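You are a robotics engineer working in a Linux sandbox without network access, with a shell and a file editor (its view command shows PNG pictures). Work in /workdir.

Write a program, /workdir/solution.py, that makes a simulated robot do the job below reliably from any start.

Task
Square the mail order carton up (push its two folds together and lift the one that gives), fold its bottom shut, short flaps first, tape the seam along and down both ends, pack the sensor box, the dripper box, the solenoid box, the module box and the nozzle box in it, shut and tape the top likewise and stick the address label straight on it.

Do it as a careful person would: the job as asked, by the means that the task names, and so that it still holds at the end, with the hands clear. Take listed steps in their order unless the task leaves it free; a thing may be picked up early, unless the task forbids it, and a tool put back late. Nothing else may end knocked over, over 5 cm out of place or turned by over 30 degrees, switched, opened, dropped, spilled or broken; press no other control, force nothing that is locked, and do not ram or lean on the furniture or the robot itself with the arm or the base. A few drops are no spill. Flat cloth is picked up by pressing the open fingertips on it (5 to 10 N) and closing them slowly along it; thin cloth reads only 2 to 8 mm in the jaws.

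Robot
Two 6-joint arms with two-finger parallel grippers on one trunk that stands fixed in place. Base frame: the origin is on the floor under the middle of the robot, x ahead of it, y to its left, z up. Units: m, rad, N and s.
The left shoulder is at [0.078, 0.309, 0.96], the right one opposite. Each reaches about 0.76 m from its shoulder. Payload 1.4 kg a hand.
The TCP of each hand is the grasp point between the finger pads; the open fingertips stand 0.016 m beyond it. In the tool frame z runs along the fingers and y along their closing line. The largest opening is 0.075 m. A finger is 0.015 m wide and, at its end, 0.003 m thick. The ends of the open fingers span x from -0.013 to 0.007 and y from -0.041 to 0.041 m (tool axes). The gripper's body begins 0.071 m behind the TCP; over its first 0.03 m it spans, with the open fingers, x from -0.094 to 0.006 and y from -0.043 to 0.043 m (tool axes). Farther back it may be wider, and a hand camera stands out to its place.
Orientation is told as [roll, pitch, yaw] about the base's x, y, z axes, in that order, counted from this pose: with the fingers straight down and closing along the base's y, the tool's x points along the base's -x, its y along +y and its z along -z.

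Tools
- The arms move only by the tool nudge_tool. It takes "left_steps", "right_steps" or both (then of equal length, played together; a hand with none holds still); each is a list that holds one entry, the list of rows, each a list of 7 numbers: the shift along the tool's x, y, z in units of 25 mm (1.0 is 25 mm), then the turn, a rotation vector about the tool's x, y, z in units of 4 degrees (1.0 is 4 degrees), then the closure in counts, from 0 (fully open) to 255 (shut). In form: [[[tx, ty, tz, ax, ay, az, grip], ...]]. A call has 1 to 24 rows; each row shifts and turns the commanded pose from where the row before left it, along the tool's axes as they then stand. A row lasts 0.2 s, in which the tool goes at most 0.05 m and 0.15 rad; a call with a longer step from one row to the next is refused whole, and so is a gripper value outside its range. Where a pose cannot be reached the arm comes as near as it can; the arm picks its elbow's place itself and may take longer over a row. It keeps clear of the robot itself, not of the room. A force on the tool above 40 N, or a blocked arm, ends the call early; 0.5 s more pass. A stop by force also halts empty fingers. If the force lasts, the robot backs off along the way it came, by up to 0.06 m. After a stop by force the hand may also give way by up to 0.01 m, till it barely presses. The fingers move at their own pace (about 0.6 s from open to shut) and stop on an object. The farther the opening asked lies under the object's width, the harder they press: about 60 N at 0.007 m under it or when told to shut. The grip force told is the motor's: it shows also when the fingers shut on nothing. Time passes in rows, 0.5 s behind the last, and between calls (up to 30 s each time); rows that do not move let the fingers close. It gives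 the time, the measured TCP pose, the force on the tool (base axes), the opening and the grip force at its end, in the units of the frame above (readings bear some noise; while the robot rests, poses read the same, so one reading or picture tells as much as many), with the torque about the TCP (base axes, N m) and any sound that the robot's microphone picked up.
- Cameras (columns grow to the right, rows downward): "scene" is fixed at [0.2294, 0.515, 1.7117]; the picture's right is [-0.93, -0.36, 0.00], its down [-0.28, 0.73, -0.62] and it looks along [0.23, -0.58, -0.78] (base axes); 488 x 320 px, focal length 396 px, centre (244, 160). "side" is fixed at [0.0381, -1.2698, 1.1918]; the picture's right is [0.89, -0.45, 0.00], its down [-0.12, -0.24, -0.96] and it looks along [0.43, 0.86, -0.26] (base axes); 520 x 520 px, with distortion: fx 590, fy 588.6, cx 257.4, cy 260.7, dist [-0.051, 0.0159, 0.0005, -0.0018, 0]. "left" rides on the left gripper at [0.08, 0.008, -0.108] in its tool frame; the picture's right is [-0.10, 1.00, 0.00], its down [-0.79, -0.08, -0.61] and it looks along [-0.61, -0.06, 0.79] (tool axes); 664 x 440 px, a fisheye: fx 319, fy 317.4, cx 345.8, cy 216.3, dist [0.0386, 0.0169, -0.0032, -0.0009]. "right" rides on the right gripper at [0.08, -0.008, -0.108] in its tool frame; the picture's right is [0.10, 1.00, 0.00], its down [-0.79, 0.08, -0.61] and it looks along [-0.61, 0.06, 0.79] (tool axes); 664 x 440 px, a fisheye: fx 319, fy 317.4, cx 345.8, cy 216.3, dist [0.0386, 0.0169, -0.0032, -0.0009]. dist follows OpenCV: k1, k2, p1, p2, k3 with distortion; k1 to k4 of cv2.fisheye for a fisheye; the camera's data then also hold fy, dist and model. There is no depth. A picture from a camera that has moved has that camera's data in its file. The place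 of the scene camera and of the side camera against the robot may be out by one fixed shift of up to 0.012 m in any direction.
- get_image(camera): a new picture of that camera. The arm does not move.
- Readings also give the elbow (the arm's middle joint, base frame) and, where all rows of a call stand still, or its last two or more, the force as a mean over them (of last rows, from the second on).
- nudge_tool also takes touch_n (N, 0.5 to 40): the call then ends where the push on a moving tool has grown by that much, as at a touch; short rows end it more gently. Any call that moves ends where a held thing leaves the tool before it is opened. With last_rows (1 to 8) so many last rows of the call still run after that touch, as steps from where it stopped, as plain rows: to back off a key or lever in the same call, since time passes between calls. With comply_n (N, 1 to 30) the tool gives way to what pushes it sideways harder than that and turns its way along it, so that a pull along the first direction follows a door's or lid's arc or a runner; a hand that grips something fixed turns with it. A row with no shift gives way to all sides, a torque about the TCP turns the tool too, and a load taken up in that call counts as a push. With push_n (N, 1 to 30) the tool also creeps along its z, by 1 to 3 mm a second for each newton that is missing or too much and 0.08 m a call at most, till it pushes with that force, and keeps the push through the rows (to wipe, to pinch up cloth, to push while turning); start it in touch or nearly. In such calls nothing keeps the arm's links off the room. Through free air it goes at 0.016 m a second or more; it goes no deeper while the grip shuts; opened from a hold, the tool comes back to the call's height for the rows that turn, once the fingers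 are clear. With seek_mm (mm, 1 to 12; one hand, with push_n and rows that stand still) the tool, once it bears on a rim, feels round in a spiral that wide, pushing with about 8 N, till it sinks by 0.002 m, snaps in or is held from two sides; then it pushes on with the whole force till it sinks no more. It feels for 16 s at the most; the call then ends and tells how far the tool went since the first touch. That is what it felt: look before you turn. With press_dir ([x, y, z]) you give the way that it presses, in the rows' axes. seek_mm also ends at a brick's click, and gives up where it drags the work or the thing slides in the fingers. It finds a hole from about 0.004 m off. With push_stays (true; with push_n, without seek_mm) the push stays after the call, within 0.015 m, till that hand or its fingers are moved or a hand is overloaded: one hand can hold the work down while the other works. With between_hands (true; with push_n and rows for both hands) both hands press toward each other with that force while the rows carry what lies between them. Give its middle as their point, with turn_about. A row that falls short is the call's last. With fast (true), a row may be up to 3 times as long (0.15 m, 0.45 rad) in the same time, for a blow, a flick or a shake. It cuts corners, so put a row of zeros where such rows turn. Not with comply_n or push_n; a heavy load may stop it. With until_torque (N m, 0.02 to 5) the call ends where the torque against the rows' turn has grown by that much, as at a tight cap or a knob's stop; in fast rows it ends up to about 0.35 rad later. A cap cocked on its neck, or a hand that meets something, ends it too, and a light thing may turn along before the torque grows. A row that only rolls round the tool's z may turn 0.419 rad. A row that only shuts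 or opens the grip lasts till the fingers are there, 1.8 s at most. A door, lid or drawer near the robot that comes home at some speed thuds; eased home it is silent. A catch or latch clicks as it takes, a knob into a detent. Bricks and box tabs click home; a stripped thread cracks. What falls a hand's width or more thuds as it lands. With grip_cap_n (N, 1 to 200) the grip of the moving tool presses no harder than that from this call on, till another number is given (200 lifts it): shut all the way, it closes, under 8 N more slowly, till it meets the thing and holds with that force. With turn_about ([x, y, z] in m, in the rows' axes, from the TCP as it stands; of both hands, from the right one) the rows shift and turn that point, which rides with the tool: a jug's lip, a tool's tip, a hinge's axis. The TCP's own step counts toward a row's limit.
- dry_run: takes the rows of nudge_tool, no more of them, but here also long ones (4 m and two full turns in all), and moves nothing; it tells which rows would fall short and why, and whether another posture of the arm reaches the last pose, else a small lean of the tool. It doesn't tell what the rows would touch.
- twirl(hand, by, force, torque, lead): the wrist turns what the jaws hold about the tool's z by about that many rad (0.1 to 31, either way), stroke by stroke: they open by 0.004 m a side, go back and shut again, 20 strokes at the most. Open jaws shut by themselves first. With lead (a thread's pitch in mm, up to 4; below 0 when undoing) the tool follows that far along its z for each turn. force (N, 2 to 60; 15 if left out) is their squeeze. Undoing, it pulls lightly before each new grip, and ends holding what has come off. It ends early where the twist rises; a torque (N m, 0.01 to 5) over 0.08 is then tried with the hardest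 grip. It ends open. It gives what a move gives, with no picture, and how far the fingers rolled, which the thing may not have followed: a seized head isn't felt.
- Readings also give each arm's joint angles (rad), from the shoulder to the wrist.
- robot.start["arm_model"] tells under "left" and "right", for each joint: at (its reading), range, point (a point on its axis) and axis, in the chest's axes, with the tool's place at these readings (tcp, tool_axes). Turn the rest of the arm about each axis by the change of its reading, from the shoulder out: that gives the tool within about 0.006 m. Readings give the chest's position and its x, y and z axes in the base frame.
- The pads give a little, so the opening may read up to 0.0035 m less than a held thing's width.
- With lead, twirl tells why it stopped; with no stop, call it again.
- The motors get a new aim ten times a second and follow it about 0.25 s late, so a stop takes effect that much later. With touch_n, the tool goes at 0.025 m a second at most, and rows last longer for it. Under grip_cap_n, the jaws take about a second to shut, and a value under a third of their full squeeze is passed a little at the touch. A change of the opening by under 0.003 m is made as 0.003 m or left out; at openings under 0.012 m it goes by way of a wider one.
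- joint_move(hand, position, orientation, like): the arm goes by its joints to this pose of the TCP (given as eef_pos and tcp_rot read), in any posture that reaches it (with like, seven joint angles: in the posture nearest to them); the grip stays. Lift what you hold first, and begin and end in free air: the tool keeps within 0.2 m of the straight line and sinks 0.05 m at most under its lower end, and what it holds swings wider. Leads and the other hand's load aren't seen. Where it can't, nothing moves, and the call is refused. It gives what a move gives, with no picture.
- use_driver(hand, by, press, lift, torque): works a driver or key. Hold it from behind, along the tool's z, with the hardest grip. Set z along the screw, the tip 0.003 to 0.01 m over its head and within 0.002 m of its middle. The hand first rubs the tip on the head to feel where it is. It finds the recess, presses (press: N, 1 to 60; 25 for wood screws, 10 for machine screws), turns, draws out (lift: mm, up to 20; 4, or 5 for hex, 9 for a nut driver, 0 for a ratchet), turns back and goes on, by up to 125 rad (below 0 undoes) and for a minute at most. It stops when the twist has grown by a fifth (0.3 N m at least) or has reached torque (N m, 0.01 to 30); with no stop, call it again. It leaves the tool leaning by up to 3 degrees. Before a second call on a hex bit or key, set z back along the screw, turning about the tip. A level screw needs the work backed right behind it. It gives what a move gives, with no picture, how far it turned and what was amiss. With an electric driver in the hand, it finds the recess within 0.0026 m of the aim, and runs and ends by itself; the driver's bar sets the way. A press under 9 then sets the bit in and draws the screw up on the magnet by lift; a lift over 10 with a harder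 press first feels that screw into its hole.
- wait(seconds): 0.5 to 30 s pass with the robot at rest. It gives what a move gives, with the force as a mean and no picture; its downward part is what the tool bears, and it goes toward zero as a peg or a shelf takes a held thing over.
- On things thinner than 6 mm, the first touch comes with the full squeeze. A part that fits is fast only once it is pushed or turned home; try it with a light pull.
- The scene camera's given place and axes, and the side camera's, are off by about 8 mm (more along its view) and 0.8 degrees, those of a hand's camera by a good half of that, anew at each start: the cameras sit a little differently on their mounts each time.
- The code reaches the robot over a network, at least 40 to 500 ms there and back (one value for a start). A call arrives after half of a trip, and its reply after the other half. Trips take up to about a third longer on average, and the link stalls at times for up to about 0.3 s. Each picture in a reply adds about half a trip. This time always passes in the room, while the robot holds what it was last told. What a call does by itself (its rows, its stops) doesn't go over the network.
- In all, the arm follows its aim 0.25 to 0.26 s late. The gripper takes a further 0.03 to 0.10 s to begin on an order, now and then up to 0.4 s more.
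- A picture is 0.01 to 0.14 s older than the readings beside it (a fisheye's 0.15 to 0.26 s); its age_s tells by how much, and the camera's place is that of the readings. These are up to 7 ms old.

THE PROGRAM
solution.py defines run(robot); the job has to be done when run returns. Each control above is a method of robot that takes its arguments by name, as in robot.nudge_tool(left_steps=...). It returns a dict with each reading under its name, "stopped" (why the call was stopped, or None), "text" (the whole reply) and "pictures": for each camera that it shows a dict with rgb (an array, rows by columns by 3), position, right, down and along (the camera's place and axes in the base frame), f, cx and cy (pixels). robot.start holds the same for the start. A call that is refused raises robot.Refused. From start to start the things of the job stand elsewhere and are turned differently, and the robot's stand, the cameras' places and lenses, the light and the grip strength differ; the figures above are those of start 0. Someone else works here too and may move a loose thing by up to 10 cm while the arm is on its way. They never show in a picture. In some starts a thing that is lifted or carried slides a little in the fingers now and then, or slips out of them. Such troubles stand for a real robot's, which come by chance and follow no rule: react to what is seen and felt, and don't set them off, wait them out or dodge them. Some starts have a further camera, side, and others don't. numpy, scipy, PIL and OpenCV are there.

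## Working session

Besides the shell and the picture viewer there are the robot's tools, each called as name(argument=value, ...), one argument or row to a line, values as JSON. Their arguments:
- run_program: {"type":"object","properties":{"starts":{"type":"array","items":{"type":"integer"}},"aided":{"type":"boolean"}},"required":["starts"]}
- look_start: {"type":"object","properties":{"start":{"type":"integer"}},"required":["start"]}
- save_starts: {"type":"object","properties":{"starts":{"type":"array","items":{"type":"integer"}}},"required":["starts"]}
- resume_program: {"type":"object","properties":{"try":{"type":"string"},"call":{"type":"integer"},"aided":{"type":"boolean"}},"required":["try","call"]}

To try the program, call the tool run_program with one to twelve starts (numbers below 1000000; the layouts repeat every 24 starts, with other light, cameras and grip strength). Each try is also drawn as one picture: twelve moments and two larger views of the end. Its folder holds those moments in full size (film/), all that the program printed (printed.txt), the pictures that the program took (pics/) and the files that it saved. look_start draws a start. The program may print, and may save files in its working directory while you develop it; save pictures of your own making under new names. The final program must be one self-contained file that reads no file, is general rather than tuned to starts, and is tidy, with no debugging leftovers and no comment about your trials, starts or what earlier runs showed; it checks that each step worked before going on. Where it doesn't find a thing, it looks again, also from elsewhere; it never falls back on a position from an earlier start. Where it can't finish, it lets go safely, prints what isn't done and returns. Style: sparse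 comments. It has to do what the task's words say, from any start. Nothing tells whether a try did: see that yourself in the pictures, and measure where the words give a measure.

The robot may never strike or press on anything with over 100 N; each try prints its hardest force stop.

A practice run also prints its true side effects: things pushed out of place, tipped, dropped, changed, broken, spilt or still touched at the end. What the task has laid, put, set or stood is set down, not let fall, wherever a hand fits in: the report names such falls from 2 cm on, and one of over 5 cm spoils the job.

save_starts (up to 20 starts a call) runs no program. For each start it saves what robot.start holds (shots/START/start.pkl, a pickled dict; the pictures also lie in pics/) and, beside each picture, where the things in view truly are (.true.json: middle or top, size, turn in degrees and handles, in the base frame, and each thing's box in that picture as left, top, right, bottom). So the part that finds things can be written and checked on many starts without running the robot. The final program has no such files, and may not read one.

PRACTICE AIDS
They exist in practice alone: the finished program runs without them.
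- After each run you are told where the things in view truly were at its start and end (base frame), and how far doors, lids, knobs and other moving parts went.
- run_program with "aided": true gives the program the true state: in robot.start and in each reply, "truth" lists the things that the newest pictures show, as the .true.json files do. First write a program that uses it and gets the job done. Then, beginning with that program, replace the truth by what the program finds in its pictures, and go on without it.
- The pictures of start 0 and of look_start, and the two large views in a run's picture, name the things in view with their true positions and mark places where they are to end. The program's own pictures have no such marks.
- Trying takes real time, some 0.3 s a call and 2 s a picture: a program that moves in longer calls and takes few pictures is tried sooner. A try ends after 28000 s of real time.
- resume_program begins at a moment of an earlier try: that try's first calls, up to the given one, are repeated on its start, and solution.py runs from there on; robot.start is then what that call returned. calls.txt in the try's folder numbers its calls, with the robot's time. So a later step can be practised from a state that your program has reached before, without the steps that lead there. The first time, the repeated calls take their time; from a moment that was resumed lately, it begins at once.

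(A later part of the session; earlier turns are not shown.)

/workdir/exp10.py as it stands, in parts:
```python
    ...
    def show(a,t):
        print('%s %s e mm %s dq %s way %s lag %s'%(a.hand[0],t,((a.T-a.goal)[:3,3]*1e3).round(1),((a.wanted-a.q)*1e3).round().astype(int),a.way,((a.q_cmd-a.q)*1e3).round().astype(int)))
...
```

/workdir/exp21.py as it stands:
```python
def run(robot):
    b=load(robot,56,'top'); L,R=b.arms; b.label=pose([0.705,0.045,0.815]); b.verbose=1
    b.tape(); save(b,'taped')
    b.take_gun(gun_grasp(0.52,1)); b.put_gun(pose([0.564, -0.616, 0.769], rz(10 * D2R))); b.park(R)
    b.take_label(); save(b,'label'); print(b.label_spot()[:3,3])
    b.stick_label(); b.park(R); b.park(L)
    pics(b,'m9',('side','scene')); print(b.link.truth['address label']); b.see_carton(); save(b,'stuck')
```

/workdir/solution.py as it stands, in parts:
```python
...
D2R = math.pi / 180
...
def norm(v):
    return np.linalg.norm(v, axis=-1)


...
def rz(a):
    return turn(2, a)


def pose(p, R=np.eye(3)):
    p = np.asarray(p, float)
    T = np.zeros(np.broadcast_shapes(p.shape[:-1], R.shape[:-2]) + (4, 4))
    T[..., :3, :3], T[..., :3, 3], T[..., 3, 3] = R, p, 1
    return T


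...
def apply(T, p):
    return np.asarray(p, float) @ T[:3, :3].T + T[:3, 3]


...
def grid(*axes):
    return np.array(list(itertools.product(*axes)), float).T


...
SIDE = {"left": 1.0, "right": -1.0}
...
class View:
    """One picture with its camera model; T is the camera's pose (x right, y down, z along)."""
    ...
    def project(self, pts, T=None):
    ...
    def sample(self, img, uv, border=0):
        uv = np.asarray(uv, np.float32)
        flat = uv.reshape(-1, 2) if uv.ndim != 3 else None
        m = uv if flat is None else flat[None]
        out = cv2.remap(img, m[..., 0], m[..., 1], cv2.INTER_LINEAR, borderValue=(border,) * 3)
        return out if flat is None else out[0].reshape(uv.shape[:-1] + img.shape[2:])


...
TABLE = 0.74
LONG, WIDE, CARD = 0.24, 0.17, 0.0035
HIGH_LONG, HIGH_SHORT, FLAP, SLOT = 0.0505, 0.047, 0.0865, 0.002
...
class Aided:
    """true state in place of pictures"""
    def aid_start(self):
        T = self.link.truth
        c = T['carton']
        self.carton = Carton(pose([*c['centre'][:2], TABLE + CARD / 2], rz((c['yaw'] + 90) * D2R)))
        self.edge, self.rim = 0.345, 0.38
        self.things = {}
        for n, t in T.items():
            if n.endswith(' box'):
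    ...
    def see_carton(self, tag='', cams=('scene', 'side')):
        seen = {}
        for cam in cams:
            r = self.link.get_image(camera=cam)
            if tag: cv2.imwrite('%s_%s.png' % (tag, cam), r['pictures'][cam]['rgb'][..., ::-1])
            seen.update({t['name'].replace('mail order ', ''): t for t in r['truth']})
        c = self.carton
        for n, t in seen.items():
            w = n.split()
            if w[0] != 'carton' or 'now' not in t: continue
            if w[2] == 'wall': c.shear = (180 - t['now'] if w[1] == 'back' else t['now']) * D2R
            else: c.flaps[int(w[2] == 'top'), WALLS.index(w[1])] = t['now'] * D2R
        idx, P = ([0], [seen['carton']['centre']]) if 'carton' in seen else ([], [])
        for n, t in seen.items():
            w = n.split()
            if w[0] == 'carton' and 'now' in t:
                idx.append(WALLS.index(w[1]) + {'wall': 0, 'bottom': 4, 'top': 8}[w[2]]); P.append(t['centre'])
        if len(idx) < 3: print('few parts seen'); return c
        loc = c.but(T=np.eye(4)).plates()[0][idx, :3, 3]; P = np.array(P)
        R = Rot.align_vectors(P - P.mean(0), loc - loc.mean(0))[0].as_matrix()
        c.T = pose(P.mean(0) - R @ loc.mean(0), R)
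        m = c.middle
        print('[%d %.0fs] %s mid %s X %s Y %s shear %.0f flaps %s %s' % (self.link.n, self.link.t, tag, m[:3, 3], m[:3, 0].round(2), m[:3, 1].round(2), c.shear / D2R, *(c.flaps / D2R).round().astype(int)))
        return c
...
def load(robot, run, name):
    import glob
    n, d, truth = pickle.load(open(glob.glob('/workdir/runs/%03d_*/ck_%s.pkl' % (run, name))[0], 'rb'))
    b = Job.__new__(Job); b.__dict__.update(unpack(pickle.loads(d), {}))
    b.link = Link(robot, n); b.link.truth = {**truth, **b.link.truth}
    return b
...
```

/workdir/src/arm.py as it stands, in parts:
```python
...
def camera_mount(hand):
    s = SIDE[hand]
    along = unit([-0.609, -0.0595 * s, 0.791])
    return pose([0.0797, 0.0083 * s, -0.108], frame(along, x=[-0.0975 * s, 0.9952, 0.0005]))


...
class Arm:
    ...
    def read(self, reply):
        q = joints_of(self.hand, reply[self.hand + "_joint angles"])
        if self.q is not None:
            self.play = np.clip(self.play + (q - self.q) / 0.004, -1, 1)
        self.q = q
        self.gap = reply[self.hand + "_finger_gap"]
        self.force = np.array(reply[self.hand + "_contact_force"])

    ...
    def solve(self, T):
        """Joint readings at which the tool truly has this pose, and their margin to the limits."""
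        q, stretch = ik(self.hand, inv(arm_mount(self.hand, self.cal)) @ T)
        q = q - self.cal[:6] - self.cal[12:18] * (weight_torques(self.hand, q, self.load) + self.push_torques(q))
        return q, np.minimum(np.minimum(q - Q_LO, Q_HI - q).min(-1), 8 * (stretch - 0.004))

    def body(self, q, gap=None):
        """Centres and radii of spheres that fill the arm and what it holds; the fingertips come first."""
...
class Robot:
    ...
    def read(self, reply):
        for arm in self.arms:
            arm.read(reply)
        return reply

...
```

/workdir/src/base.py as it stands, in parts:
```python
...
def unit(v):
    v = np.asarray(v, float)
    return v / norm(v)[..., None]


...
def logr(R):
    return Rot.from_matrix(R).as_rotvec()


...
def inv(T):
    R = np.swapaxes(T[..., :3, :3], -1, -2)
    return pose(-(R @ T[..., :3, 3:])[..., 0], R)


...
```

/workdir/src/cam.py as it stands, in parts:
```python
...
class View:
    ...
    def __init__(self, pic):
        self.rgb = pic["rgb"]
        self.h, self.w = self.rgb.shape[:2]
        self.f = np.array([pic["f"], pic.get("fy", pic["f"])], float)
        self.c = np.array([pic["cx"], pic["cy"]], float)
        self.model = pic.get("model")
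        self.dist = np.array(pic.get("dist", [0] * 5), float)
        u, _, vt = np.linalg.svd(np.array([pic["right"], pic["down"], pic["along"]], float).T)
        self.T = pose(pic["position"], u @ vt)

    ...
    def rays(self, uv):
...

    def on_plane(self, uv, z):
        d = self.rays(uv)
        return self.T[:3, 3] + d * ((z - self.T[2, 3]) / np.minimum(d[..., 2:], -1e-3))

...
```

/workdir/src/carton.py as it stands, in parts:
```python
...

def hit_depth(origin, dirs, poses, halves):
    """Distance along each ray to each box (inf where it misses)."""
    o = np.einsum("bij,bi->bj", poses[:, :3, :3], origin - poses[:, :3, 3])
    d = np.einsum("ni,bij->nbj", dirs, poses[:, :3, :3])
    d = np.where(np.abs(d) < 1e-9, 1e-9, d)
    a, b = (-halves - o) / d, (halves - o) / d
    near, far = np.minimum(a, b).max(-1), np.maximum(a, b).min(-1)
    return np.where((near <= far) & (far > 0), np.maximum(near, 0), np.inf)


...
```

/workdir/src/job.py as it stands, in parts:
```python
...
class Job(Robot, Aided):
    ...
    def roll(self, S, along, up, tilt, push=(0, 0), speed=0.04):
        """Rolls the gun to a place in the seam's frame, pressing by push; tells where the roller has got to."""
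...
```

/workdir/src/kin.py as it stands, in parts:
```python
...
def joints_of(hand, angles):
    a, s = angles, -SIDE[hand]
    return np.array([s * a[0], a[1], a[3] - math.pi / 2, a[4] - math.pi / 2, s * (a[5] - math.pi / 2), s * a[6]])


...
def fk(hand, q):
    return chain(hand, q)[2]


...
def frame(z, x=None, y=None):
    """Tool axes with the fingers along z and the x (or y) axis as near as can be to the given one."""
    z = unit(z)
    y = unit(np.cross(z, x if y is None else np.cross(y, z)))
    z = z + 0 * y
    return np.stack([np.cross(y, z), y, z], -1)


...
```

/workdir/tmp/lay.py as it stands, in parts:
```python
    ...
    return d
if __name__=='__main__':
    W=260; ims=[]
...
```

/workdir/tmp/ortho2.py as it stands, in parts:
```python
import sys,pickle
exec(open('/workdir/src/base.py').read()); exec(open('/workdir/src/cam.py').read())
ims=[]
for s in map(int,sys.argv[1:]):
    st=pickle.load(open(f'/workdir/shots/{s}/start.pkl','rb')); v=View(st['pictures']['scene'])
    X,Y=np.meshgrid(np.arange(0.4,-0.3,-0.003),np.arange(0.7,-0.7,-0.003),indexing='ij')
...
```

View /workdir/tmp/m1.png

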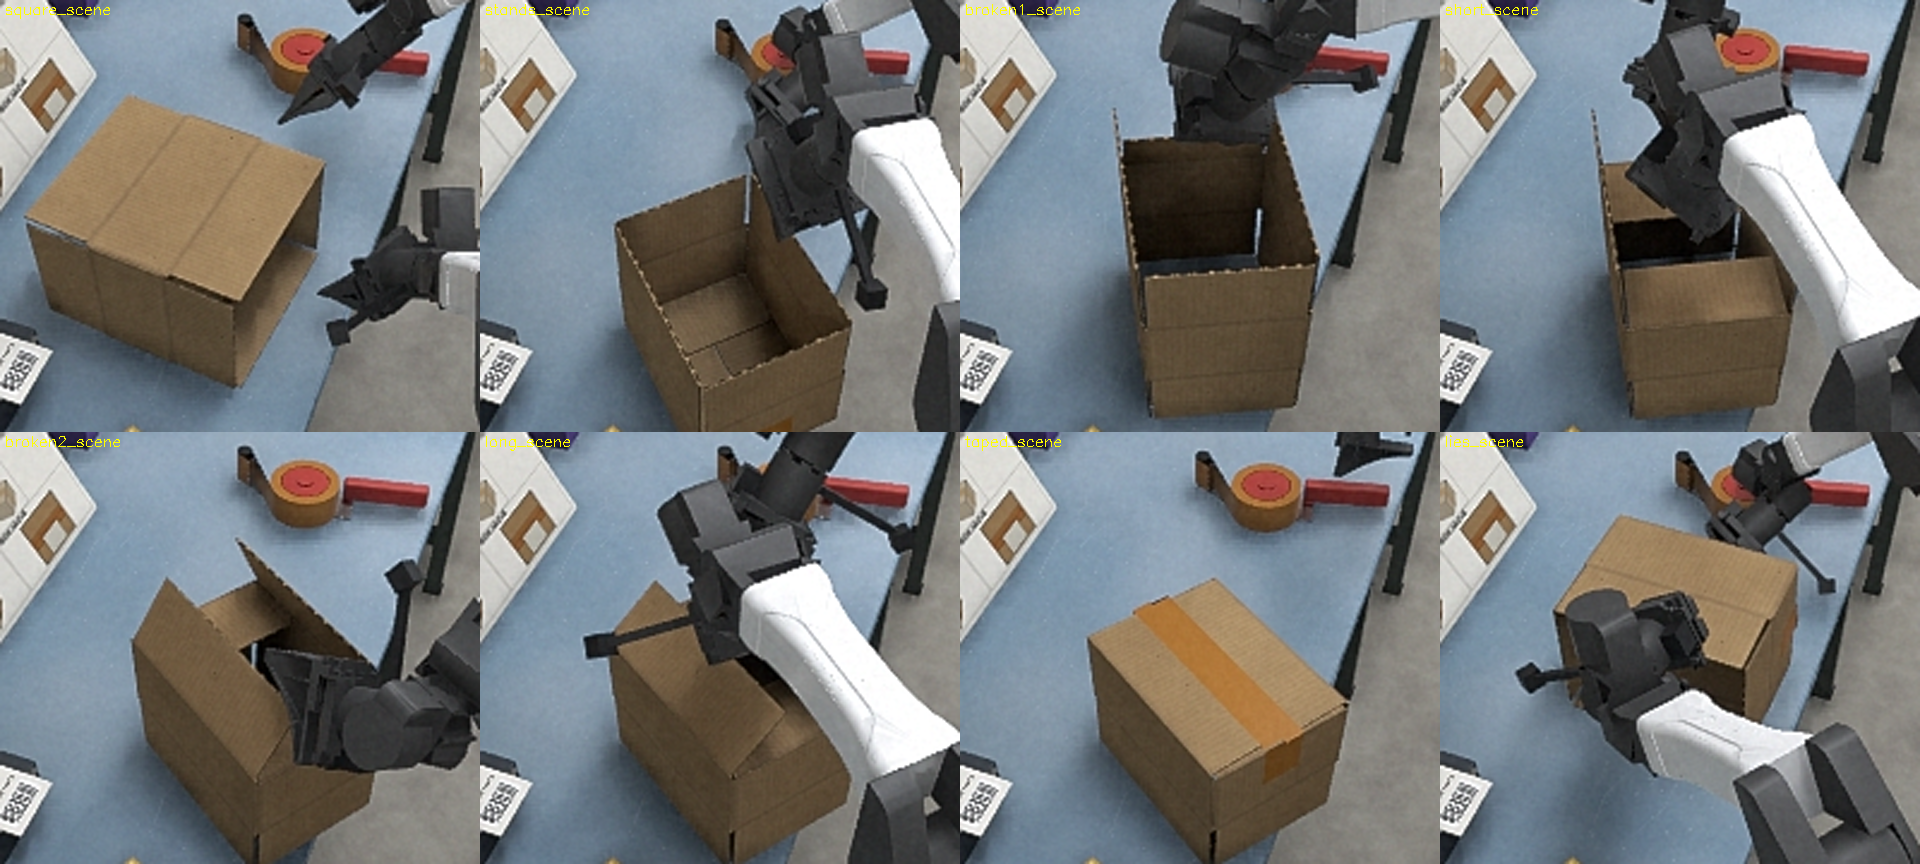

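```bash
cd /workdir && cat > tmp/col.py <<'EOF'
import pickle,json,sys
sys.path.insert(0,'/workdir')
from solution import *
def truth(s):
    T={}
    for cam in ('scene','side','left','right'):
        for t in json.load(open(f'shots/{s}/pics/000_{cam}.true.json'))['things']: T[t['name'].replace('mail order ','')]=t
    return T
def chroma(rgb):
    L=np.log(rgb.astype(np.float32)+8); return np.stack([L[...,0]-L[...,1],L[...,2]-L[...,1],L.mean(-1)],-1)
if __name__=='__main__':
  for s in range(24):
    st=pickle.load(open(f'shots/{s}/start.pkl','rb')); T=truth(s); row=[]
    for cam in ('scene','side','right'):
        v=View(st['pictures'][cam]); C=chroma(v.rgb)
        c=T['carton']; P=pose([*c['centre'][:2],0.745],rz((c['yaw']+90)*D2R))
        a=v.sample(C,v.project(apply(P,grid(np.linspace(-.1,.1,15),np.linspace(-.25,.1,15),(0,)).T)))
        b=v.sample(C,v.project(grid(np.linspace(.4,.8,25),np.linspace(-.7,.3,50),(.74,)).T))
        a=a[a[:,0]-a[:,1]>0.2]; b=b[b[:,0]-b[:,1]<-0.12]
        tb=np.median(b,0); row.append('%s T%s C%s'%(cam[:2],tb.round(2),(np.median(a,0)-tb).round(2)))
    print(s,*row)
EOF
python3 tmp/col.py; ls runs/004_start0; python3 - <<'EOF'
import pickle,sys
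sys.path.insert(0,'/workdir'); sys.path.insert(0,'/workdir/tmp')
from col import *
st,L=pickle.load(open('runs/004_start0/log.pkl','rb'))
for e in L[::3]:
    row=[]
    for h in SIDE:
        v=View(e['pic'][h]); C=chroma(v.rgb)
        b=v.sample(C,v.project(grid(np.linspace(.4,.8,25),np.linspace(-.7,.3,50),(.74,)).T)); b=b[b[:,0]-b[:,1]<-0.12]
        row.append((np.median(b,0).round(2),b.std(0).round(2), np.median(C[400:430,300:380].reshape(-1,3),0).round(2)))
    print(row)
EOF
```

```text
0 sc T[-0.15  0.11  5.01] C[ 0.33 -0.41 -0.15] si T[-0.15  0.13  5.03] C[ 0.33 -0.4  -0.18] ri T[-0.13  0.09  5.04] C[ 0.32 -0.41 -0.19]
1 sc T[-0.14  0.05  4.97] C[ 0.35 -0.42 -0.14] si T[-0.15  0.08  4.96] C[ 0.33 -0.41 -0.17] ri T[-0.11  0.04  4.9 ] C[ 0.35 -0.43 -0.19]
2 sc T[-0.08  0.08  4.94] C[ 0.35 -0.41 -0.15] si T[-0.11  0.1   4.89] C[ 0.34 -0.42 -0.11] ri T[-0.1  0.1  5.1] C[ 0.33 -0.41 -0.17]
3 sc T[-0.11  0.09  4.99] C[ 0.33 -0.41 -0.18] si T[-0.12  0.09  4.95] C[ 0.33 -0.41 -0.13] ri T[-0.09  0.07  5.07] C[ 0.32 -0.41 -0.15]
4 sc T[-0.14  0.09  5.04] C[ 0.33 -0.41 -0.2 ] si T[-0.07  0.1   5.05] C[ 0.32 -0.4  -0.18] ri T[-0.1   0.1   5.16] C[ 0.31 -0.41 -0.19]
calls.txt
film
film.png
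log.pkl
pics
printed.txt
solution.py
[(array([-0.16,  0.12,  5.  ], dtype=float32), array([0.13, 0.07, 0.25], dtype=float32), array([-0.03,  0.  ,  3.64], dtype=float32)), (array([-0.13,  0.09,  4.98], dtype=float32), array([0.12, 0.1 , 0.37], dtype=float32), array([0.  , 0.  , 3.58], dtype=float32))]
[(array([-0.16,  0.12,  5.03], dtype=float32), array([0.09, 0.08, 0.45], dtype=float32), array([-0.03,  0.  ,  3.9 ], dtype=float32)), (array([-0.13,  0.09,  5.08], dtype=float32), array([0.1 , 0.07, 0.27], dtype=float32), array([0.  , 0.  , 3.83], dtype=float32))]
[(array([-0.16,  0.11,  5.  ], dtype=float32), array([0.14, 0.11, 0.35], dtype=float32), array([-0.02,  0.  ,  3.8 ], dtype=float32)), (array([-0.13,  0.1 ,  4.99], dtype=float32), array([0.12, 0.09, 0.37], dtype=float32), array([0.  , 0.  , 3.54], dtype=float32))]
[(array([-0.16,  0.12,  4.99], dtype=float32), array([0.06, 0.05, 0.3 ], dtype=float32), array([-0.03,  0.01,  3.91], dtype=float32)), (array([-0.14,  0.1 ,  5.01], dtype=float32), array([0.12, 0.09, 0.31], dtype=float32), array([0.  , 0.  , 3.74], dtype=float32))]
[(array([-0.16,  0.12,  5.01], dtype=float32), array([0.07, 0.05, 0.35], dtype=float32), array([-0.02,  0.  ,  3.74], dtype=float32)), (array([-0.13,  0.1 ,  5.  ], dtype=float32), array([0.11, 0.08, 0.33], dtype=float32), array([0.  , 0.  , 3.75], dtype=float32))]
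[(array([-0.16,  0.12,  4.98], dtype=float32), array([0.1 , 0.08, 0.41], dtype=float32), array([-0.03,  0.02,  3.99], dtype=float32)), (array([-0.13,  0.1 ,  5.04], dtype=float32), array([0.12, 0.07, 0.37], dtype=float32), array([0.  , 0.  , 3.81], dtype=float32))]
[(array([-0.17,  0.12,  4.95], dtype=float32), array([0.12, 0.08, 0.45], dtype=float32), array([-0.03,  0.01,  3.86], dtype=float32)), (array([-0.14,  0.1 ,  4.95], dtype=float32), array([0.12, 0.1 , 0.42], dtype=float32), array([0.  , 0.  , 3.69], dtype=float32))]
[(array([-0.15,  0.12,  5.01], dtype=float32), array([0.06, 0.06, 0.33], dtype=float32), array([-0.02,  0.  ,  3.75], dtype=float32)), (array([-0.13,  0.1 ,  5.06], dtype=float32), array([0.12, 0.08, 0.39], dtype=float32), array([0.  , 0.  , 3.79], dtype=float32))]
[(array([-0.15,  0.11,  4.89], dtype=float32), array([0.08, 0.08, 0.54], dtype=float32), array([-0.03,  0.02,  4.03], dtype=float32)), (array([-0.13,  0.1 ,  5.06], dtype=float32), array([0.1 , 0.07, 0.3 ], dtype=float32), array([0.  , 0.  , 3.84], dtype=float32))]
[(array([-0.16,  0.12,  5.09], dtype=float32), array([0.07, 0.05, 0.36], dtype=float32), array([-0.03,  0.  ,  3.83], dtype=float32)), (array([-0.13,  0.09,  4.93], dtype=float32), array([0.11, 0.08, 0.25], dtype=float32), array([0.  , 0.  , 3.76], dtype=float32))]
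[(array([-0.16,  0.12,  5.05], dtype=float32), array([0.13, 0.08, 0.29], dtype=float32), array([-0.02,  0.01,  3.9 ], dtype=float32)), (array([-0.13,  0.1 ,  5.01], dtype=float32), array([0.07, 0.08, 0.36], dtype=float32), array([0.  , 0.  , 3.49], dtype=float32))]
[(array([-0.15,  0.11,  5.09], dtype=float32), array([0.08, 0.07, 0.33], dtype=float32), array([-0.03,  0.01,  4.01], dtype=float32)), (array([-0.13,  0.1 ,  5.02], dtype=float32), array([0.09, 0.09, 0.36], dtype=float32), array([0. , 0. , 3.6], dtype=float32))]Traceback (most recent call last):
  File "/workdir/tmp/col.py", line 16, in <module>
    c=T['carton']; P=pose([*c['centre'][:2],0.745],rz((c['yaw']+90)*D2R))
      ~^^^^^^^^^^
KeyError: 'carton'
```

```bash
cd /workdir && cat > tmp/col.py <<'EOF'
import pickle,json,sys
sys.path.insert(0,'/workdir')
from solution import *
def truth(s):
    T={}
    for cam in ('scene','side','left','right'):
        for t in json.load(open(f'shots/{s}/pics/000_{cam}.true.json'))['things']: T[t['name'].replace('mail order ','')]=t
    return T
def true_carton(T):
    if 'carton' in T: c=T['carton']; return pose([*c['centre'][:2],TABLE+CARD/2],rz((c['yaw']+90)*D2R))
    t=T.get('carton front bottom flap'); a=t['axis']; R=rz(math.atan2(a[1],a[0])-math.pi/2)
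    return pose([*(np.array(t['pivot'])+HIGH_LONG*R[:,0])[:2],TABLE+CARD/2],R)
def chroma(rgb):
    L=np.log(rgb.astype(np.float32)+8); return np.stack([L[...,0]-L[...,1],L[...,2]-L[...,1],L.mean(-1)],-1)
if __name__=='__main__':
  D={}
  for s in range(24):
    st=pickle.load(open(f'shots/{s}/start.pkl','rb')); T=truth(s); row=[]
    for cam in ('scene','side','right','left'):
        v=View(st['pictures'][cam]); C=chroma(cv2.GaussianBlur(v.rgb,(0,0),0.7))
        P=true_carton(T)
        a=v.sample(C,v.project(apply(P,grid(np.linspace(-.1,.1,15),np.linspace(-.25,.1,15),(0,)).T)))
        b=v.sample(C,v.project(grid(np.linspace(.4,.8,25),np.linspace(-.7,.3,50),(.74,)).T))
        a=a[a[:,0]-a[:,1]>0.2]; b=b[b[:,0]-b[:,1]<-0.1]
        tb=np.median(b,0); D.setdefault('table',[]).append(tb)
        if len(a)>20: D.setdefault('carton',[]).append(np.median(a,0)-tb)
        for t in json.load(open(f'shots/{s}/pics/000_{cam}.true.json'))['things']:
            if 'box' in t and (t['name'].endswith('box') or 'label' in t['name']):
                l,tp,r,bt=t['box']; c=(C[max(tp,0):bt,max(l,0):r]-tb).reshape(-1,3)
                sat=norm(c[:,:2]-[0.12,-0.09])
                if t['name'].endswith('box') and (sat>0.45).sum()>40: D.setdefault(t['name'],[]).append(np.median(c[sat>0.45],0))
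                if (c[:,2]>0.15).sum()>30: D.setdefault('white '+t['name'][-5:],[]).append(np.median(c[c[:,2]>0.15],0))
  for k,v in D.items(): print(k,len(v),*[np.percentile(v,p,0).round(2) for p in (2,50,98)])
  st=pickle.load(open(f'shots/0/start.pkl','rb')); v=View(st['pictures']['scene']); C=chroma(cv2.GaussianBlur(v.rgb,(0,0),0.7))-[-0.15,0.11,5.01]
  for n,(x,y) in dict(peg=(30,40),floor=(330,230),leaf=(140,20),feeder=(130,205),hub=(261,63),roll=(262,77),arm=(430,90),purple=(180,40),shadow=(110,190),plate=(400,220)).items(): print(n,C[y,x].round(2))
  print(sorted(truth(0)))
EOF
python3 tmp/col.py; grep -o '"name": "[^"]*"' shots/5/pics/*.true.json | sed 's/.*: //' | sort | uniq -c | head -30; cat runs/060_start0/printed.txt | tail -3; ls runs/060_start0
```

```text
table 96 [-0.19  0.03  4.75] [-0.12  0.1   5.01] [-0.07  0.17  5.19]
carton 96 [ 0.3  -0.42 -0.27] [ 0.33 -0.41 -0.17] [ 0.36 -0.39 -0.02]
sensor box 91 [-0.42  0.33 -1.05] [-0.35  0.45 -0.85] [-0.22  0.49 -0.57]
white r box 175 [ 0.08 -0.16  0.22] [ 0.13 -0.13  0.32] [ 0.15 -0.08  0.43]
dripper box 85 [-0.62 -0.48 -1.17] [-0.53 -0.43 -0.93] [-0.4  -0.34 -0.52]
solenoid box 87 [ 0.72 -0.16 -1.05] [ 1.01 -0.12 -0.86] [ 1.1  -0.06 -0.31]
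white d box 85 [ 0.1  -0.15  0.21] [ 0.14 -0.13  0.31] [ 0.21 -0.09  0.44]
module box 88 [-0.76 -0.13 -0.99] [-0.63 -0.09 -0.79] [-0.43 -0.07 -0.25]
white e box 164 [ 0.08 -0.19  0.19] [ 0.13 -0.14  0.3 ] [ 0.17 -0.1   0.48]
nozzle box 81 [ 0.27 -1.16 -0.87] [ 0.33 -0.93 -0.61] [ 0.36 -0.62 -0.09]
white label 80 [ 0.09 -0.14  0.28] [ 0.14 -0.12  0.39] [ 0.16 -0.1   0.52]
white eeder 4 [ 0.14 -0.14  0.37] [ 0.15 -0.13  0.43] [ 0.17 -0.13  0.54]
peg [ 0.31 -0.37 -0.33]
floor [ 0.16 -0.15 -0.06]
leaf [ 0.28 -0.29 -0.09]
feeder [ 0.07 -0.05 -0.69]
hub [ 0.84 -0.15 -0.4 ]
roll [ 0.49 -0.66 -0.72]
arm [ 0.14 -0.1   0.06]
purple [ 0.33  0.48 -1.04]
shadow [-0.02  0.02 -0.13]
plate [ 0.14 -0.08 -0.7 ]
['address label', 'carton', 'carton back bottom flap', 'carton back wall', 'carton front bottom flap', 'carton inside', 'carton left bottom flap', 'carton left top flap', 'carton left wall', 'carton right bottom flap', 'carton right wall', 'dripper box', 'module box', 'nozzle box', 'sensor box', 'solenoid box']
      4 "address label"
      4 "dripper box"
      4 "mail order carton back bottom flap"
      4 "mail order carton back wall"
      4 "mail order carton front bottom flap"
      4 "mail order carton front top flap"
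      4 "mail order carton inside"
      4 "mail order carton left bottom flap"
      4 "mail order carton left top flap"
      4 "mail order carton left wall"
      4 "mail order carton right bottom flap"
      4 "mail order carton right wall"
      4 "module box"
      4 "nozzle box"
      4 "sensor box"
      4 "solenoid box"
{'name': 'address label', 'centre': [0.452, -0.172, 0.846], 'size': [0.076, 0.114, 0.0], 'yaw': -122.0, 'tilt': 0, 'foot_top_z': [0.845, 0.847]}
[674 1300s]  mid [ 0.468 -0.146  0.792] X [0. 0. 1.] Y [-0.83  0.56  0.  ] shear 91 flaps [90 90 90 90] [90 90 90 90]
checkpoint stuck call 674
calls.txt
ck_label.pkl
ck_stuck.pkl
ck_taped.pkl
film
film.png
gun_scene.png
gun_side.png
m9_scene.png
m9_side.png
pics
printed.txt
solution.py
taped_scene.png
taped_side.png
```

```bash
cd /workdir && cat > tmp/tips.py <<'EOF'
import sys; sys.path.insert(0,'/workdir/tmp')
from col import *
ims=[]
for h in SIDE:
    A=[]
    for s in range(24):
        st=pickle.load(open(f'shots/{s}/start.pkl','rb')); v=View(st['pictures'][h])
        q=joints_of(h,st[h+'_joint angles']); M=inv(fk(h,q))@v.T
        d=inv(camera_mount(h))@M
        v.T=camera_mount(h); g=cv2.GaussianBlur(v.rgb.astype(np.float32).max(-1),(0,0),0.8); row=[]
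        for y in (-1,1):
            u0=v.project([0,y*0.039,0.016]); c,r=u0.round().astype(int)
            W=g[r-30:r+30,c-25:c+25]; dark=W<1.6*np.percentile(W,8)
            n,lab=cv2.connectedComponents(dark.astype(np.uint8)); k=np.bincount(lab[-1][lab[-1]>0]).argmax() if lab[-1].any() else -1
            rr,cc=np.nonzero(lab==k)
            if not len(rr): row+=[np.nan]*2; continue
            top=rr.min(); u=np.array([cc[rr<=top+2].mean()+c-25,top+r-30]); ray=v.rays(u); p=v.T[:3,3]+ray*(0.016-v.T[2,3])/ray[2]; row+=list(p[:2]*1e3)
            if s<8: im=cv2.resize(v.rgb[r-30:r+30,c-25:c+25],None,fx=4,fy=4,interpolation=cv2.INTER_NEAREST); cv2.circle(im,(int((u[0]-c+25.5)*4),int(top*4)),3,(255,0,0),-1); cv2.circle(im,(100,120),3,(0,255,0),-1); ims.append(im)
        A.append(row)
        if s<3: print(h,s,(d[:3,3]*1e3).round(1),(logr(d[:3,:3])*1e3).round(1),np.round(row,1),v.f,v.c)
    A=np.array(A); print(h,np.nanmedian(A,0),np.nanstd(A,0)); print(A.round(1).T)
cv2.imwrite('tmp/m1.png',np.vstack([np.hstack(ims[i*8:i*8+8]) for i in range(4)])[...,::-1])
for h in SIDE:
    for s in (0,3): print(h,s,(pickle.load(open(f'tmp/cal{s}{h}.pkl','rb'))[6:12]*1e3).round(1))
EOF
python3 tmp/tips.py
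```

```text
left 0 [-1.1 -0.4  0.2] [ 1.  -1.1 -0.4] [  3.7 -38.1   5.3  42. ] [319.  317.4] [345.8 216.3]
left 1 [-1.1 -0.4 -0.1] [-0.4  0.5 -0.8] [  8.5 -40.6   9.   41.2] [319.  317.4] [345.8 216.3]
left 2 [-0.7 -0.3  0.2] [-0.1 -0.5  0. ] [ -0.2 -39.2   0.6  39. ] [319.  317.4] [345.8 216.3]
left [  5.    -39.754   5.763  39.863] [4.165 3.348 3.882 2.623]
[[  3.7   8.5  -0.2   0.8  -2.6   4.2   1.7   8.5   6.4   4.5  11.   10.2   5.   15.6   5.6  -0.4   2.3   1.1   5.    6.6   8.6   0.5   7.7   6.9]
 [-38.1 -40.6 -39.2 -38.  -44.9 -37.9 -41.3 -36.3 -41.9 -40.8 -34.8 -36.5 -39.8 -33.2 -40.2 -38.  -46.4 -40.4 -39.7 -48.4 -37.  -40.7 -38.7 -41.5]
 [  5.3   9.    0.6   1.6  -1.5   5.3   1.1   8.3   6.9   6.    5.3  11.1   4.7   9.    6.4   0.    2.8   1.6   5.5   7.1   7.9  16.1   7.8   8.3]
 [ 42.   41.2  39.   41.   37.6  41.1  39.4  43.2  40.6  39.   41.5  40.   35.8  41.   33.2  39.7  38.5  40.9  38.5  37.8  41.3  33.1  43.   36.4]]
right 0 [-0.9  0.5 -0.4] [ 1.5  0.  -0.7] [  5.3 -40.8   5.3  37.2] [319.  317.4] [345.8 216.3]
right 1 [-0.9  0.4 -0.2] [ 0.1 -0.9  1.2] [  7.1 -38.6   7.1  38.6] [319.  317.4] [345.8 216.3]
right 2 [-0.8  0.1 -0.5] [ 1.2 -0.9 -0.1] [ -2.2 -46.7  -2.3  36.4] [319.  317.4] [345.8 216.3]
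right [  5.714 -40.873   5.512  39.387] [3.64  3.07  3.215 3.298]
[[  5.3   7.1  -2.2   5.9   2.5   6.5   9.4   2.1   4.2   8.6   8.    9.    8.3   3.5   5.5  10.9   9.1   5.5   3.7   0.6  15.5   2.9   3.5   6.9]
 [-40.8 -38.6 -46.7 -39.5 -42.8 -39.6 -50.3 -41.3 -41.7 -39.  -40.4 -41.2 -43.5 -36.5 -38.6 -43.5 -39.7 -38.8 -40.9 -45.6 -42.  -37.1 -43.8 -40.6]
 [  5.3   7.1  -2.3   5.8   2.2   7.2   4.6   2.    5.    8.5   7.9   8.2   8.6   3.1  12.   10.4   8.4   5.2   4.3  -0.3   5.7   7.3   2.8   5.3]
 [ 37.2  38.6  36.4  36.4  34.8  39.2  45.7  33.5  44.   40.9  40.2  33.2  41.2  37.9  42.8  38.2  39.6  41.3  42.9  38.   36.1  44.4  40.3  41.9]]
left 0 [-1.  -0.5 -0.7 -5.1  1.4  1. ]
left 3 [-0.6 -3.  -2.4  7.   2.1  1.1]
right 0 [ 1.8  0.9 -2.6 -3.5 -2.8 -3.3]
right 3 [ 2.   2.5 -5.3  0.6 -1.  -1.2]
```

View /workdir/tmp/m1.png

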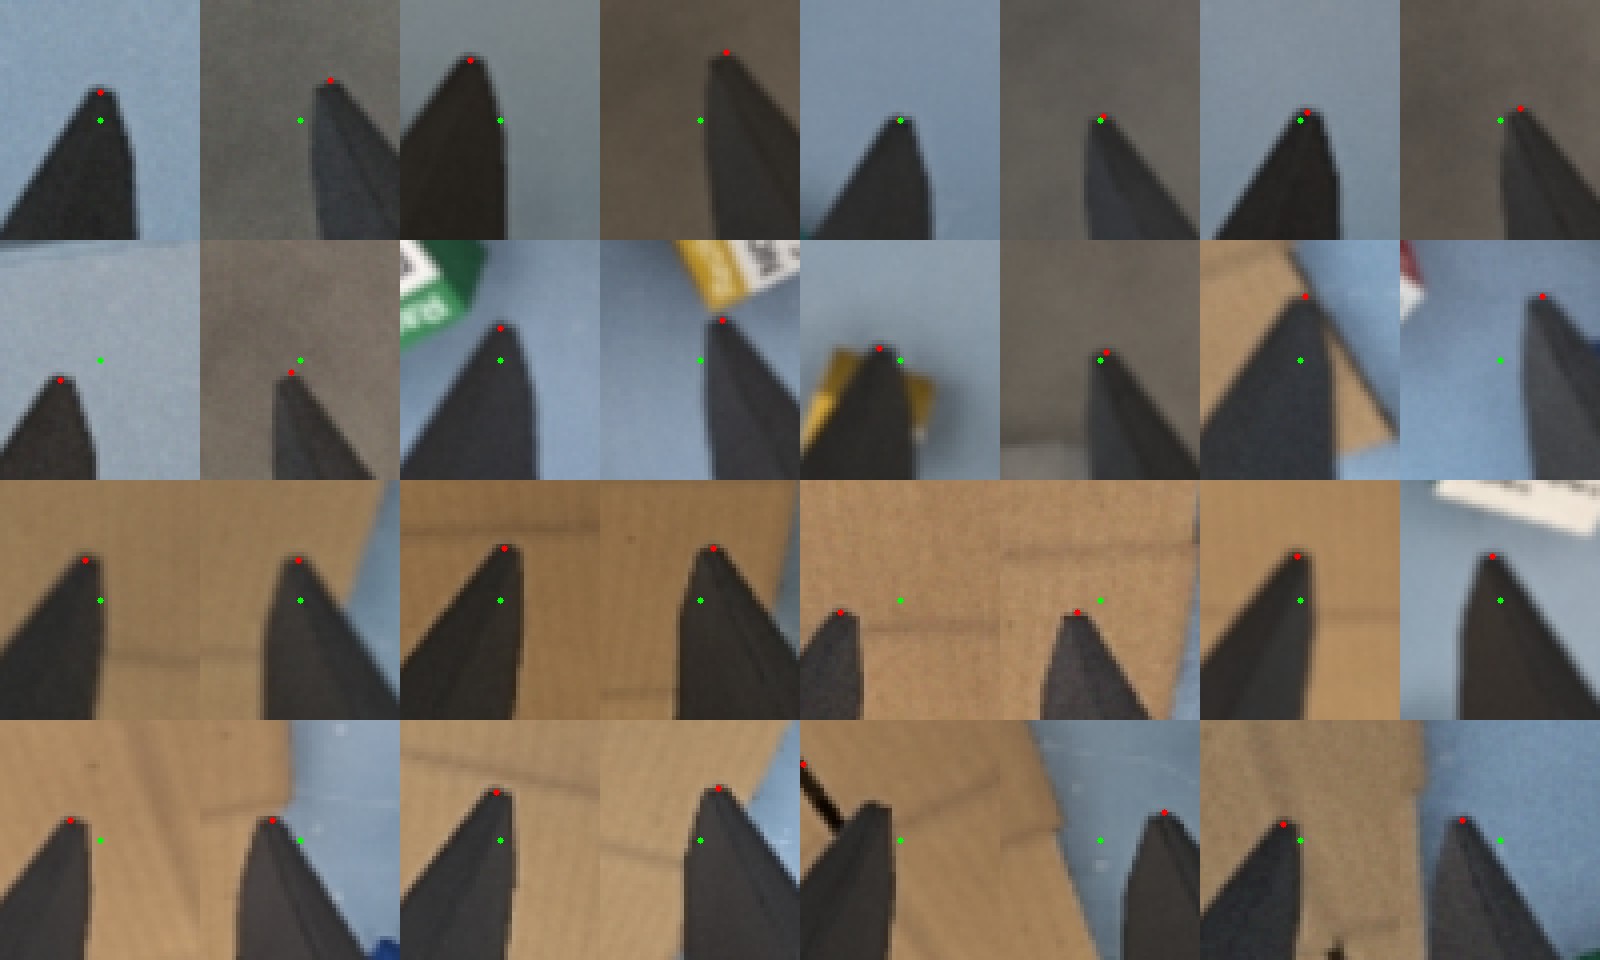

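```bash
cd /workdir && python3 - <<'EOF'
import re
s=open('src/carton.py').read()
s=s[:s.index('def hit_depth')].rstrip()+'\n'
open('src/carton.py','w').write(s)
s=open('src/cam.py').read()
s=s[:s.index('    def on_plane')]
s=s.replace('''        self.rgb = pic["rgb"]
        self.h, self.w = self.rgb.shape[:2]
''','''        self.rgb = pic["rgb"]
        self.size = np.array(self.rgb.shape[1::-1])
''')
s=s.rstrip()+'''

    def sample(self, img, uv):
        uv = np.asarray(uv, np.float32).reshape(-1, uv.shape[-2], 2) if uv.size else np.zeros((1, 1, 2), np.float32)
        return cv2.remap(img, uv[..., 0], uv[..., 1], cv2.INTER_LINEAR, borderMode=cv2.BORDER_REPLICATE)
'''
open('src/cam.py','w').write(s)
EOF
cat > src/see.py <<'EOF'


# ---------------------------------------------------------------- finding things in pictures
# colours as log(R/G) and log(B/G), counted from the table's
COLOURS = {"table": (0, 0), "grey": (0.13, -0.12), "card": (0.33, -0.41), "tape": (0.52, -0.7), "red": (0.9, -0.13),
           "blue": (-0.33, 0.43), "green": (-0.5, -0.42), "teal": (-0.6, -0.09), "yellow": (0.33, -0.95), "purple": (0.33, 0.48)}
KINDS = [*COLOURS, "white", "dark", "hidden"]
TABLE_SPOTS = grid(np.linspace(0.38, 0.8, 30), np.linspace(-0.75, 0.35, 70), (TABLE,)).T


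def worth(rest=-0.25, **given):
    """What a point of a model gains by falling on each kind of pixel."""
    return np.array([{"table": -1, "dark": 0, "hidden": 0, **given}.get(kind, rest) for kind in KINDS], np.float32)


def among(*kinds):
    return np.isin(KINDS, kinds)


class Shot(View):
    """A picture whose pixels are sorted by colour; the robot, given as spheres, hides some."""

    def __init__(self, pic, T, spheres, tint=None):
        super().__init__(pic)
        self.T = T
        logs = np.log(cv2.GaussianBlur(self.rgb.astype(np.float32), (0, 0), 0.7) + 8)
        tone = logs @ np.array([[1, 0, 1 / 3], [-1, -1, 1 / 3], [0, 1, 1 / 3]], np.float32)
        uv = self.project(TABLE_SPOTS)
        table = self.sample(tone, uv[np.all((uv > 0) & (uv < self.size - 1), 1)])[0]
        self.tint = np.array([-0.12, 0.1, 5.0]) if tint is None else tint
        for reach in (0.12, 0.06) if tint is None else (0.05,):
            like = table[(norm(table[:, :2] - self.tint[:2]) < reach) & (table[:, 2] > 4.2)]
            if len(like) > 40:
                self.tint = np.median(like, 0)
        self.tone = tone - self.tint.astype(np.float32)
        u, v, light = cv2.split(self.tone)
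        cells = grid(*[np.arange(-80, 80) / 50] * 2).T
        nearest = norm(cells[:, None] - np.array([*COLOURS.values()])).argmin(1).astype(np.uint8).reshape(160, 160)
        self.kind = nearest[tuple(np.clip(c * 50 + 80.5, 0, 159).astype(np.int16) for c in (u, v))]
        self.kind[(self.kind == 1) & (light > 0.08)] = KINDS.index("white")
        self.kind[(self.kind < 2) & (light < -0.6)] = KINDS.index("dark")
        for centre, radius in zip(*spheres):
            p = apply(inv(T), centre)
            if p[2] > 0.3 * norm(p) and norm(p) > radius + 0.03:
                cv2.circle(self.kind, self.project(centre).astype(int).tolist(), int(self.f[0] * 1.1 * radius / norm(p)), len(KINDS) - 1, -1)
        self.kind[[0, -1]] = self.kind[:, [0, -1]] = KINDS.index("hidden")

    def kinds(self, uv):
        at = np.clip(uv + 0.5, 0, self.size - 1).astype(np.int32)
        return self.kind[at[..., 1], at[..., 0]]

    def edges(self, uv, normal, span, inside, rim):
        """Looks along normals for an edge of a thing of the inside colours: gives its offset, its strength, and if it could show."""
        t = np.arange(-math.ceil(span.max()) - 3, math.ceil(span.max()) + 4.0)
        line = uv[:, None] + normal[:, None] * t[:, None]
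        aside = normal[:, None, ::-1] * [1.0, -1.0]
        tone = sum(self.sample(self.tone, line + k * aside) for k in (-1.2, 0, 1.2)) / 3
        step = norm((tone[:, 3:-1] - tone[:, 1:-3]) * [1.5, 1.5, 1])
        before, here, after = step[:, :-2], step[:, 1:-1], step[:, 2:]
        kind, t = self.kinds(line), t[3:-3]
        blind = among("hidden", *["dark"] * (not inside[KINDS.index("white")]))[kind]
        inner, outer = inside[kind[:, :-6]] | inside[kind[:, 1:-5]], inside[kind[:, 6:]] & inside[kind[:, 5:-1]]
        fits = np.where(rim[:, None], inner & ~outer & ~blind[:, 6:], (inner | outer) & (kind[:, 3:-3] != len(KINDS) - 1))
        strength = np.minimum(here / 0.3, 1) * (fits & (here >= before) & (here >= after) & (np.abs(t) <= span[:, None]))
        rows, k = np.arange(len(uv)), np.argmax(strength / (1 + (t / span[:, None]) ** 2), 1)
        a, b, c = before[rows, k], here[rows, k], after[rows, k]
        middle = len(t) // 2
        return t[k] + 0.5 * (a - c) / np.minimum(a - 2 * b + c, -1e-6), strength[rows, k], ~blind[:, middle:middle + 7:6].any(1)


def hit_depth(origin, dirs, poses, halves):
    """Distance along each ray to the nearest box (inf where it misses all)."""
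    o = ((origin - poses[:, None, :3, 3]) @ poses[:, :3, :3])[:, 0].T[..., None]
    per = 1 / (np.moveaxis(poses[:, :3, :3], 2, 0) @ dirs.T + 1e-12)
    middle, half = -o * per, np.abs(halves.T[..., None] * per)
    near, far = (middle - half).max(0), (middle + half).min(0)
    return np.where((near <= far) & (far > 0), near, np.inf).min(0)


def edge_samples(halves, step):
    """Points along the boxes' edges: box index, place and direction in the box's frame."""
    parts = []
    for (box, half), a in itertools.product(enumerate(halves), range(3)):
        if half[a] > 0.005:
            n = max(2, int(2 * half[a] / step))
            pts = np.roll(grid((np.arange(n) + 0.5) / n * 2 - 1, (-1, 1), (-1, 1)).T, a, 1) * half
            parts.append((np.full(len(pts), box), pts, np.tile(np.eye(3)[a], (len(pts), 1))))
    return [np.concatenate(part) for part in zip(*parts)]


def place(poses, idx, pts):
    return (poses[..., idx, :3, :3] @ pts[..., None])[..., 0] + poses[..., idx, :3, 3]


def in_view(shot, points, ahead, poses, halves):
    """Pixels, picture normals and distances of edge points, and which of them the boxes leave in view."""
    uv = shot.project(points)
    along = shot.project(ahead) - uv
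    rays, far = unit(points - shot.T[:3, 3]), norm(points - shot.T[:3, 3])
    seen = np.all((uv > 4) & (uv < shot.size - 5), 1) & (norm(along) * far > 0.25 * shot.f[0] * norm(ahead - points))
    seen &= hit_depth(shot.T[:3, 3], rays, poses, halves) > far - 0.002
    return uv, unit(along[:, ::-1] * [1, -1] + 1e-9), far, seen


def scan(shots, points, gains, make, axes, levels=2):
    """Searches a grid, coarse to fine, for the pose at which the points fall best on their colours."""
    X, step = grid(*axes).T, np.array([axis[1] - axis[0] for axis in axes])
    gains = np.broadcast_to(gains, (len(points), len(KINDS)))
    for _ in range(levels + 1):
        T = make(X)
        P = points @ np.swapaxes(T[:, :3, :3], 1, 2) + T[:, None, :3, 3]
        score = sum(gains[np.arange(len(points)), shot.kinds(shot.project(P))].mean(1) for shot in shots)
        best, step = X[np.argsort(-score)[:16]], step / 2
        X = np.unique((best[:, None] + grid(*[(-1, 0, 1)] * len(axes)).T * step).reshape(-1, len(axes)), axis=0)
    return best[0], score.max()


def fit(shots, shape, halves, sigma, inside, spans, x=None, inner=False, step=0.008):
    """Fits the parameters of boxes to the edges in the shots; gives them, their information and the share of the outline found."""
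    idx, pts, dirs = edge_samples(halves, step)
    prior = np.diag(np.asarray(sigma, float) ** -2)
    x = np.zeros(len(sigma)) if x is None else x
    for span in spans:
        poses = np.array([shape(x + 1e-4 * e) for e in np.eye(len(x) + 1, len(x), -1)])
        points, ahead = place(poses, idx, pts), place(poses[0], idx, pts + 0.002 * dirs)
        rows = []
        for shot in shots:
            uv, normal, far, seen = in_view(shot, points[0], ahead, poses[0], halves)
            k = np.flatnonzero(seen)
            if len(k) > 3:
                rays = shot.rays(uv[k] + normal[k] * np.array([0.1, 2.5, -0.1, -2.5])[:, None, None]).reshape(-1, 3)
                plus, minus = np.isfinite(hit_depth(shot.T[:3, 3], rays, poses[0], halves)).reshape(2, 2, -1).any(1)
                normal[k[plus]] *= -1
                k, rim = k[inner | (plus != minus)], (plus != minus)[inner | (plus != minus)]
            if len(k) > 3:
                reach = np.maximum(span * shot.f[0] / far[k], 2.5)
                slopes = ((shot.project(points[1:, k]) - uv[k]) * normal[k]).sum(-1).T / 1e-4
                rows.append((slopes, reach, rim, *shot.edges(uv[k], normal[k], reach, inside, rim)))
        if not rows:
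            return x, prior, 0.0
        J, reach, rim, offset, strength, open_view = (np.concatenate(column) for column in zip(*rows))
        dx = np.zeros(len(x))
        for share in (0.6, 0.4, 0.25, 0.25):
            scale = np.maximum(share * reach, 0.8)
            weight = strength * np.where(rim, 1, 0.4) / (scale ** 2 + (offset - J @ dx) ** 2) / (1 + ((offset - J @ dx) / scale) ** 2 / 4)
            info = (J.T * weight) @ J / 4 + prior
            dx = np.linalg.solve(info, J.T @ (weight * offset) / 4 - prior @ x)
        x = x + dx
    found = (strength > 0.3) & (np.abs(offset - J @ dx) < 0.6 * reach)
    return x, info, (found & rim & open_view).sum() / ((rim & open_view).sum() + 6)


def planar(x):
    x = np.asarray(x, float)
    return pose(x[..., :3] * [1, 1, 0], rz(x[..., 2]))


def face_points(halves, step):
    """Points spread over the boxes' faces, a little within their edges: box index and place."""
    parts = []
    for box, half in enumerate(halves):
        pts = grid(*[np.linspace(-1, 1, math.ceil(2 * h / step) + 1) if h > 0.005 else (1,) for h in half]).T
        pts = pts[(np.abs(pts).max(1) == 1) & (pts[:, 2] > -1)] * np.maximum(half - 0.003, 0)
        parts.append((np.full(len(pts), box), pts))
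    return [np.concatenate(part) for part in zip(*parts)]
EOF
cat > mk.sh <<'EOF'
#!/bin/bash
cd /workdir; cat src/base.py src/kin.py src/cam.py src/carton.py src/see.py src/arm.py src/eyes.py src/aid.py src/job.py src/dev.py $1 > solution.py; python3 -c "import solution"
EOF
touch src/eyes.py; ./mk.sh exp21.py
cat > tmp/vis.py <<'EOF'
import sys; sys.path.insert(0,'/workdir/tmp')
from col import *
PAL=np.array([(90,130,190),(128,128,128),(190,140,80),(255,120,0),(255,0,0),(0,0,255),(0,160,0),(0,220,220),(255,255,0),(160,0,200),(255,255,255),(30,30,30),(255,0,255)],np.uint8)
def start_shots(s,cams=('scene','side','left','right')):
    st=pickle.load(open(f'shots/{s}/start.pkl','rb')); arms=[Arm(h) for h in SIDE]
    for a in arms: a.read(st)
    B=[a.body(a.q) for a in arms]; sph=(np.vstack([b[0] for b in B]),np.concatenate([b[1] for b in B]))
    return {c:Shot(st['pictures'][c],View(st['pictures'][c]).T,sph) for c in cams}
def draw(shot,boxes,z=1,im=None,col=(0,255,0)):
    im=cv2.resize(shot.rgb,None,fx=z,fy=z,interpolation=cv2.INTER_CUBIC) if im is None else im
    poses=np.array([b[0] for b in boxes]); halves=np.array([b[1] for b in boxes]); idx,pts,dirs=edge_samples(halves,0.008)
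    uv,n,far,seen=in_view(shot,place(poses,idx,pts),place(poses,idx,pts+0.002*dirs),poses,halves)
    for u in uv[seen]: im[int((u[1]+.5)*z),int((u[0]+.5)*z)]=col; im[int((u[1]+.5)*z)-1:int((u[1]+.5)*z)+1,int((u[0]+.5)*z)]=col
    return im
def sheet(ims,cols,name,h=None):
    h=h or ims[0].shape[0]; ims=[cv2.resize(i,(int(i.shape[1]*h/i.shape[0]),h),interpolation=cv2.INTER_AREA) if i.shape[0]!=h else i for i in ims]
    rows=[np.hstack(ims[i:i+cols]) for i in range(0,len(ims),cols)]; W=max(r.shape[1] for r in rows)
    cv2.imwrite(name,np.vstack([np.pad(r,((0,0),(0,W-r.shape[1]),(0,0))) for r in rows])[...,::-1])
if __name__=='__main__':
    import time; ims=[]
    for s in (1,7,8):
        t=time.time(); S=start_shots(s); print(time.time()-t)
        ims+=[PAL[S[c].kind] for c in S]
    sheet(ims,4,'tmp/m1.png',360)
EOF
python3 tmp/vis.py
```

```text
0.12405824661254883
0.1138615608215332
0.09723901748657227
```

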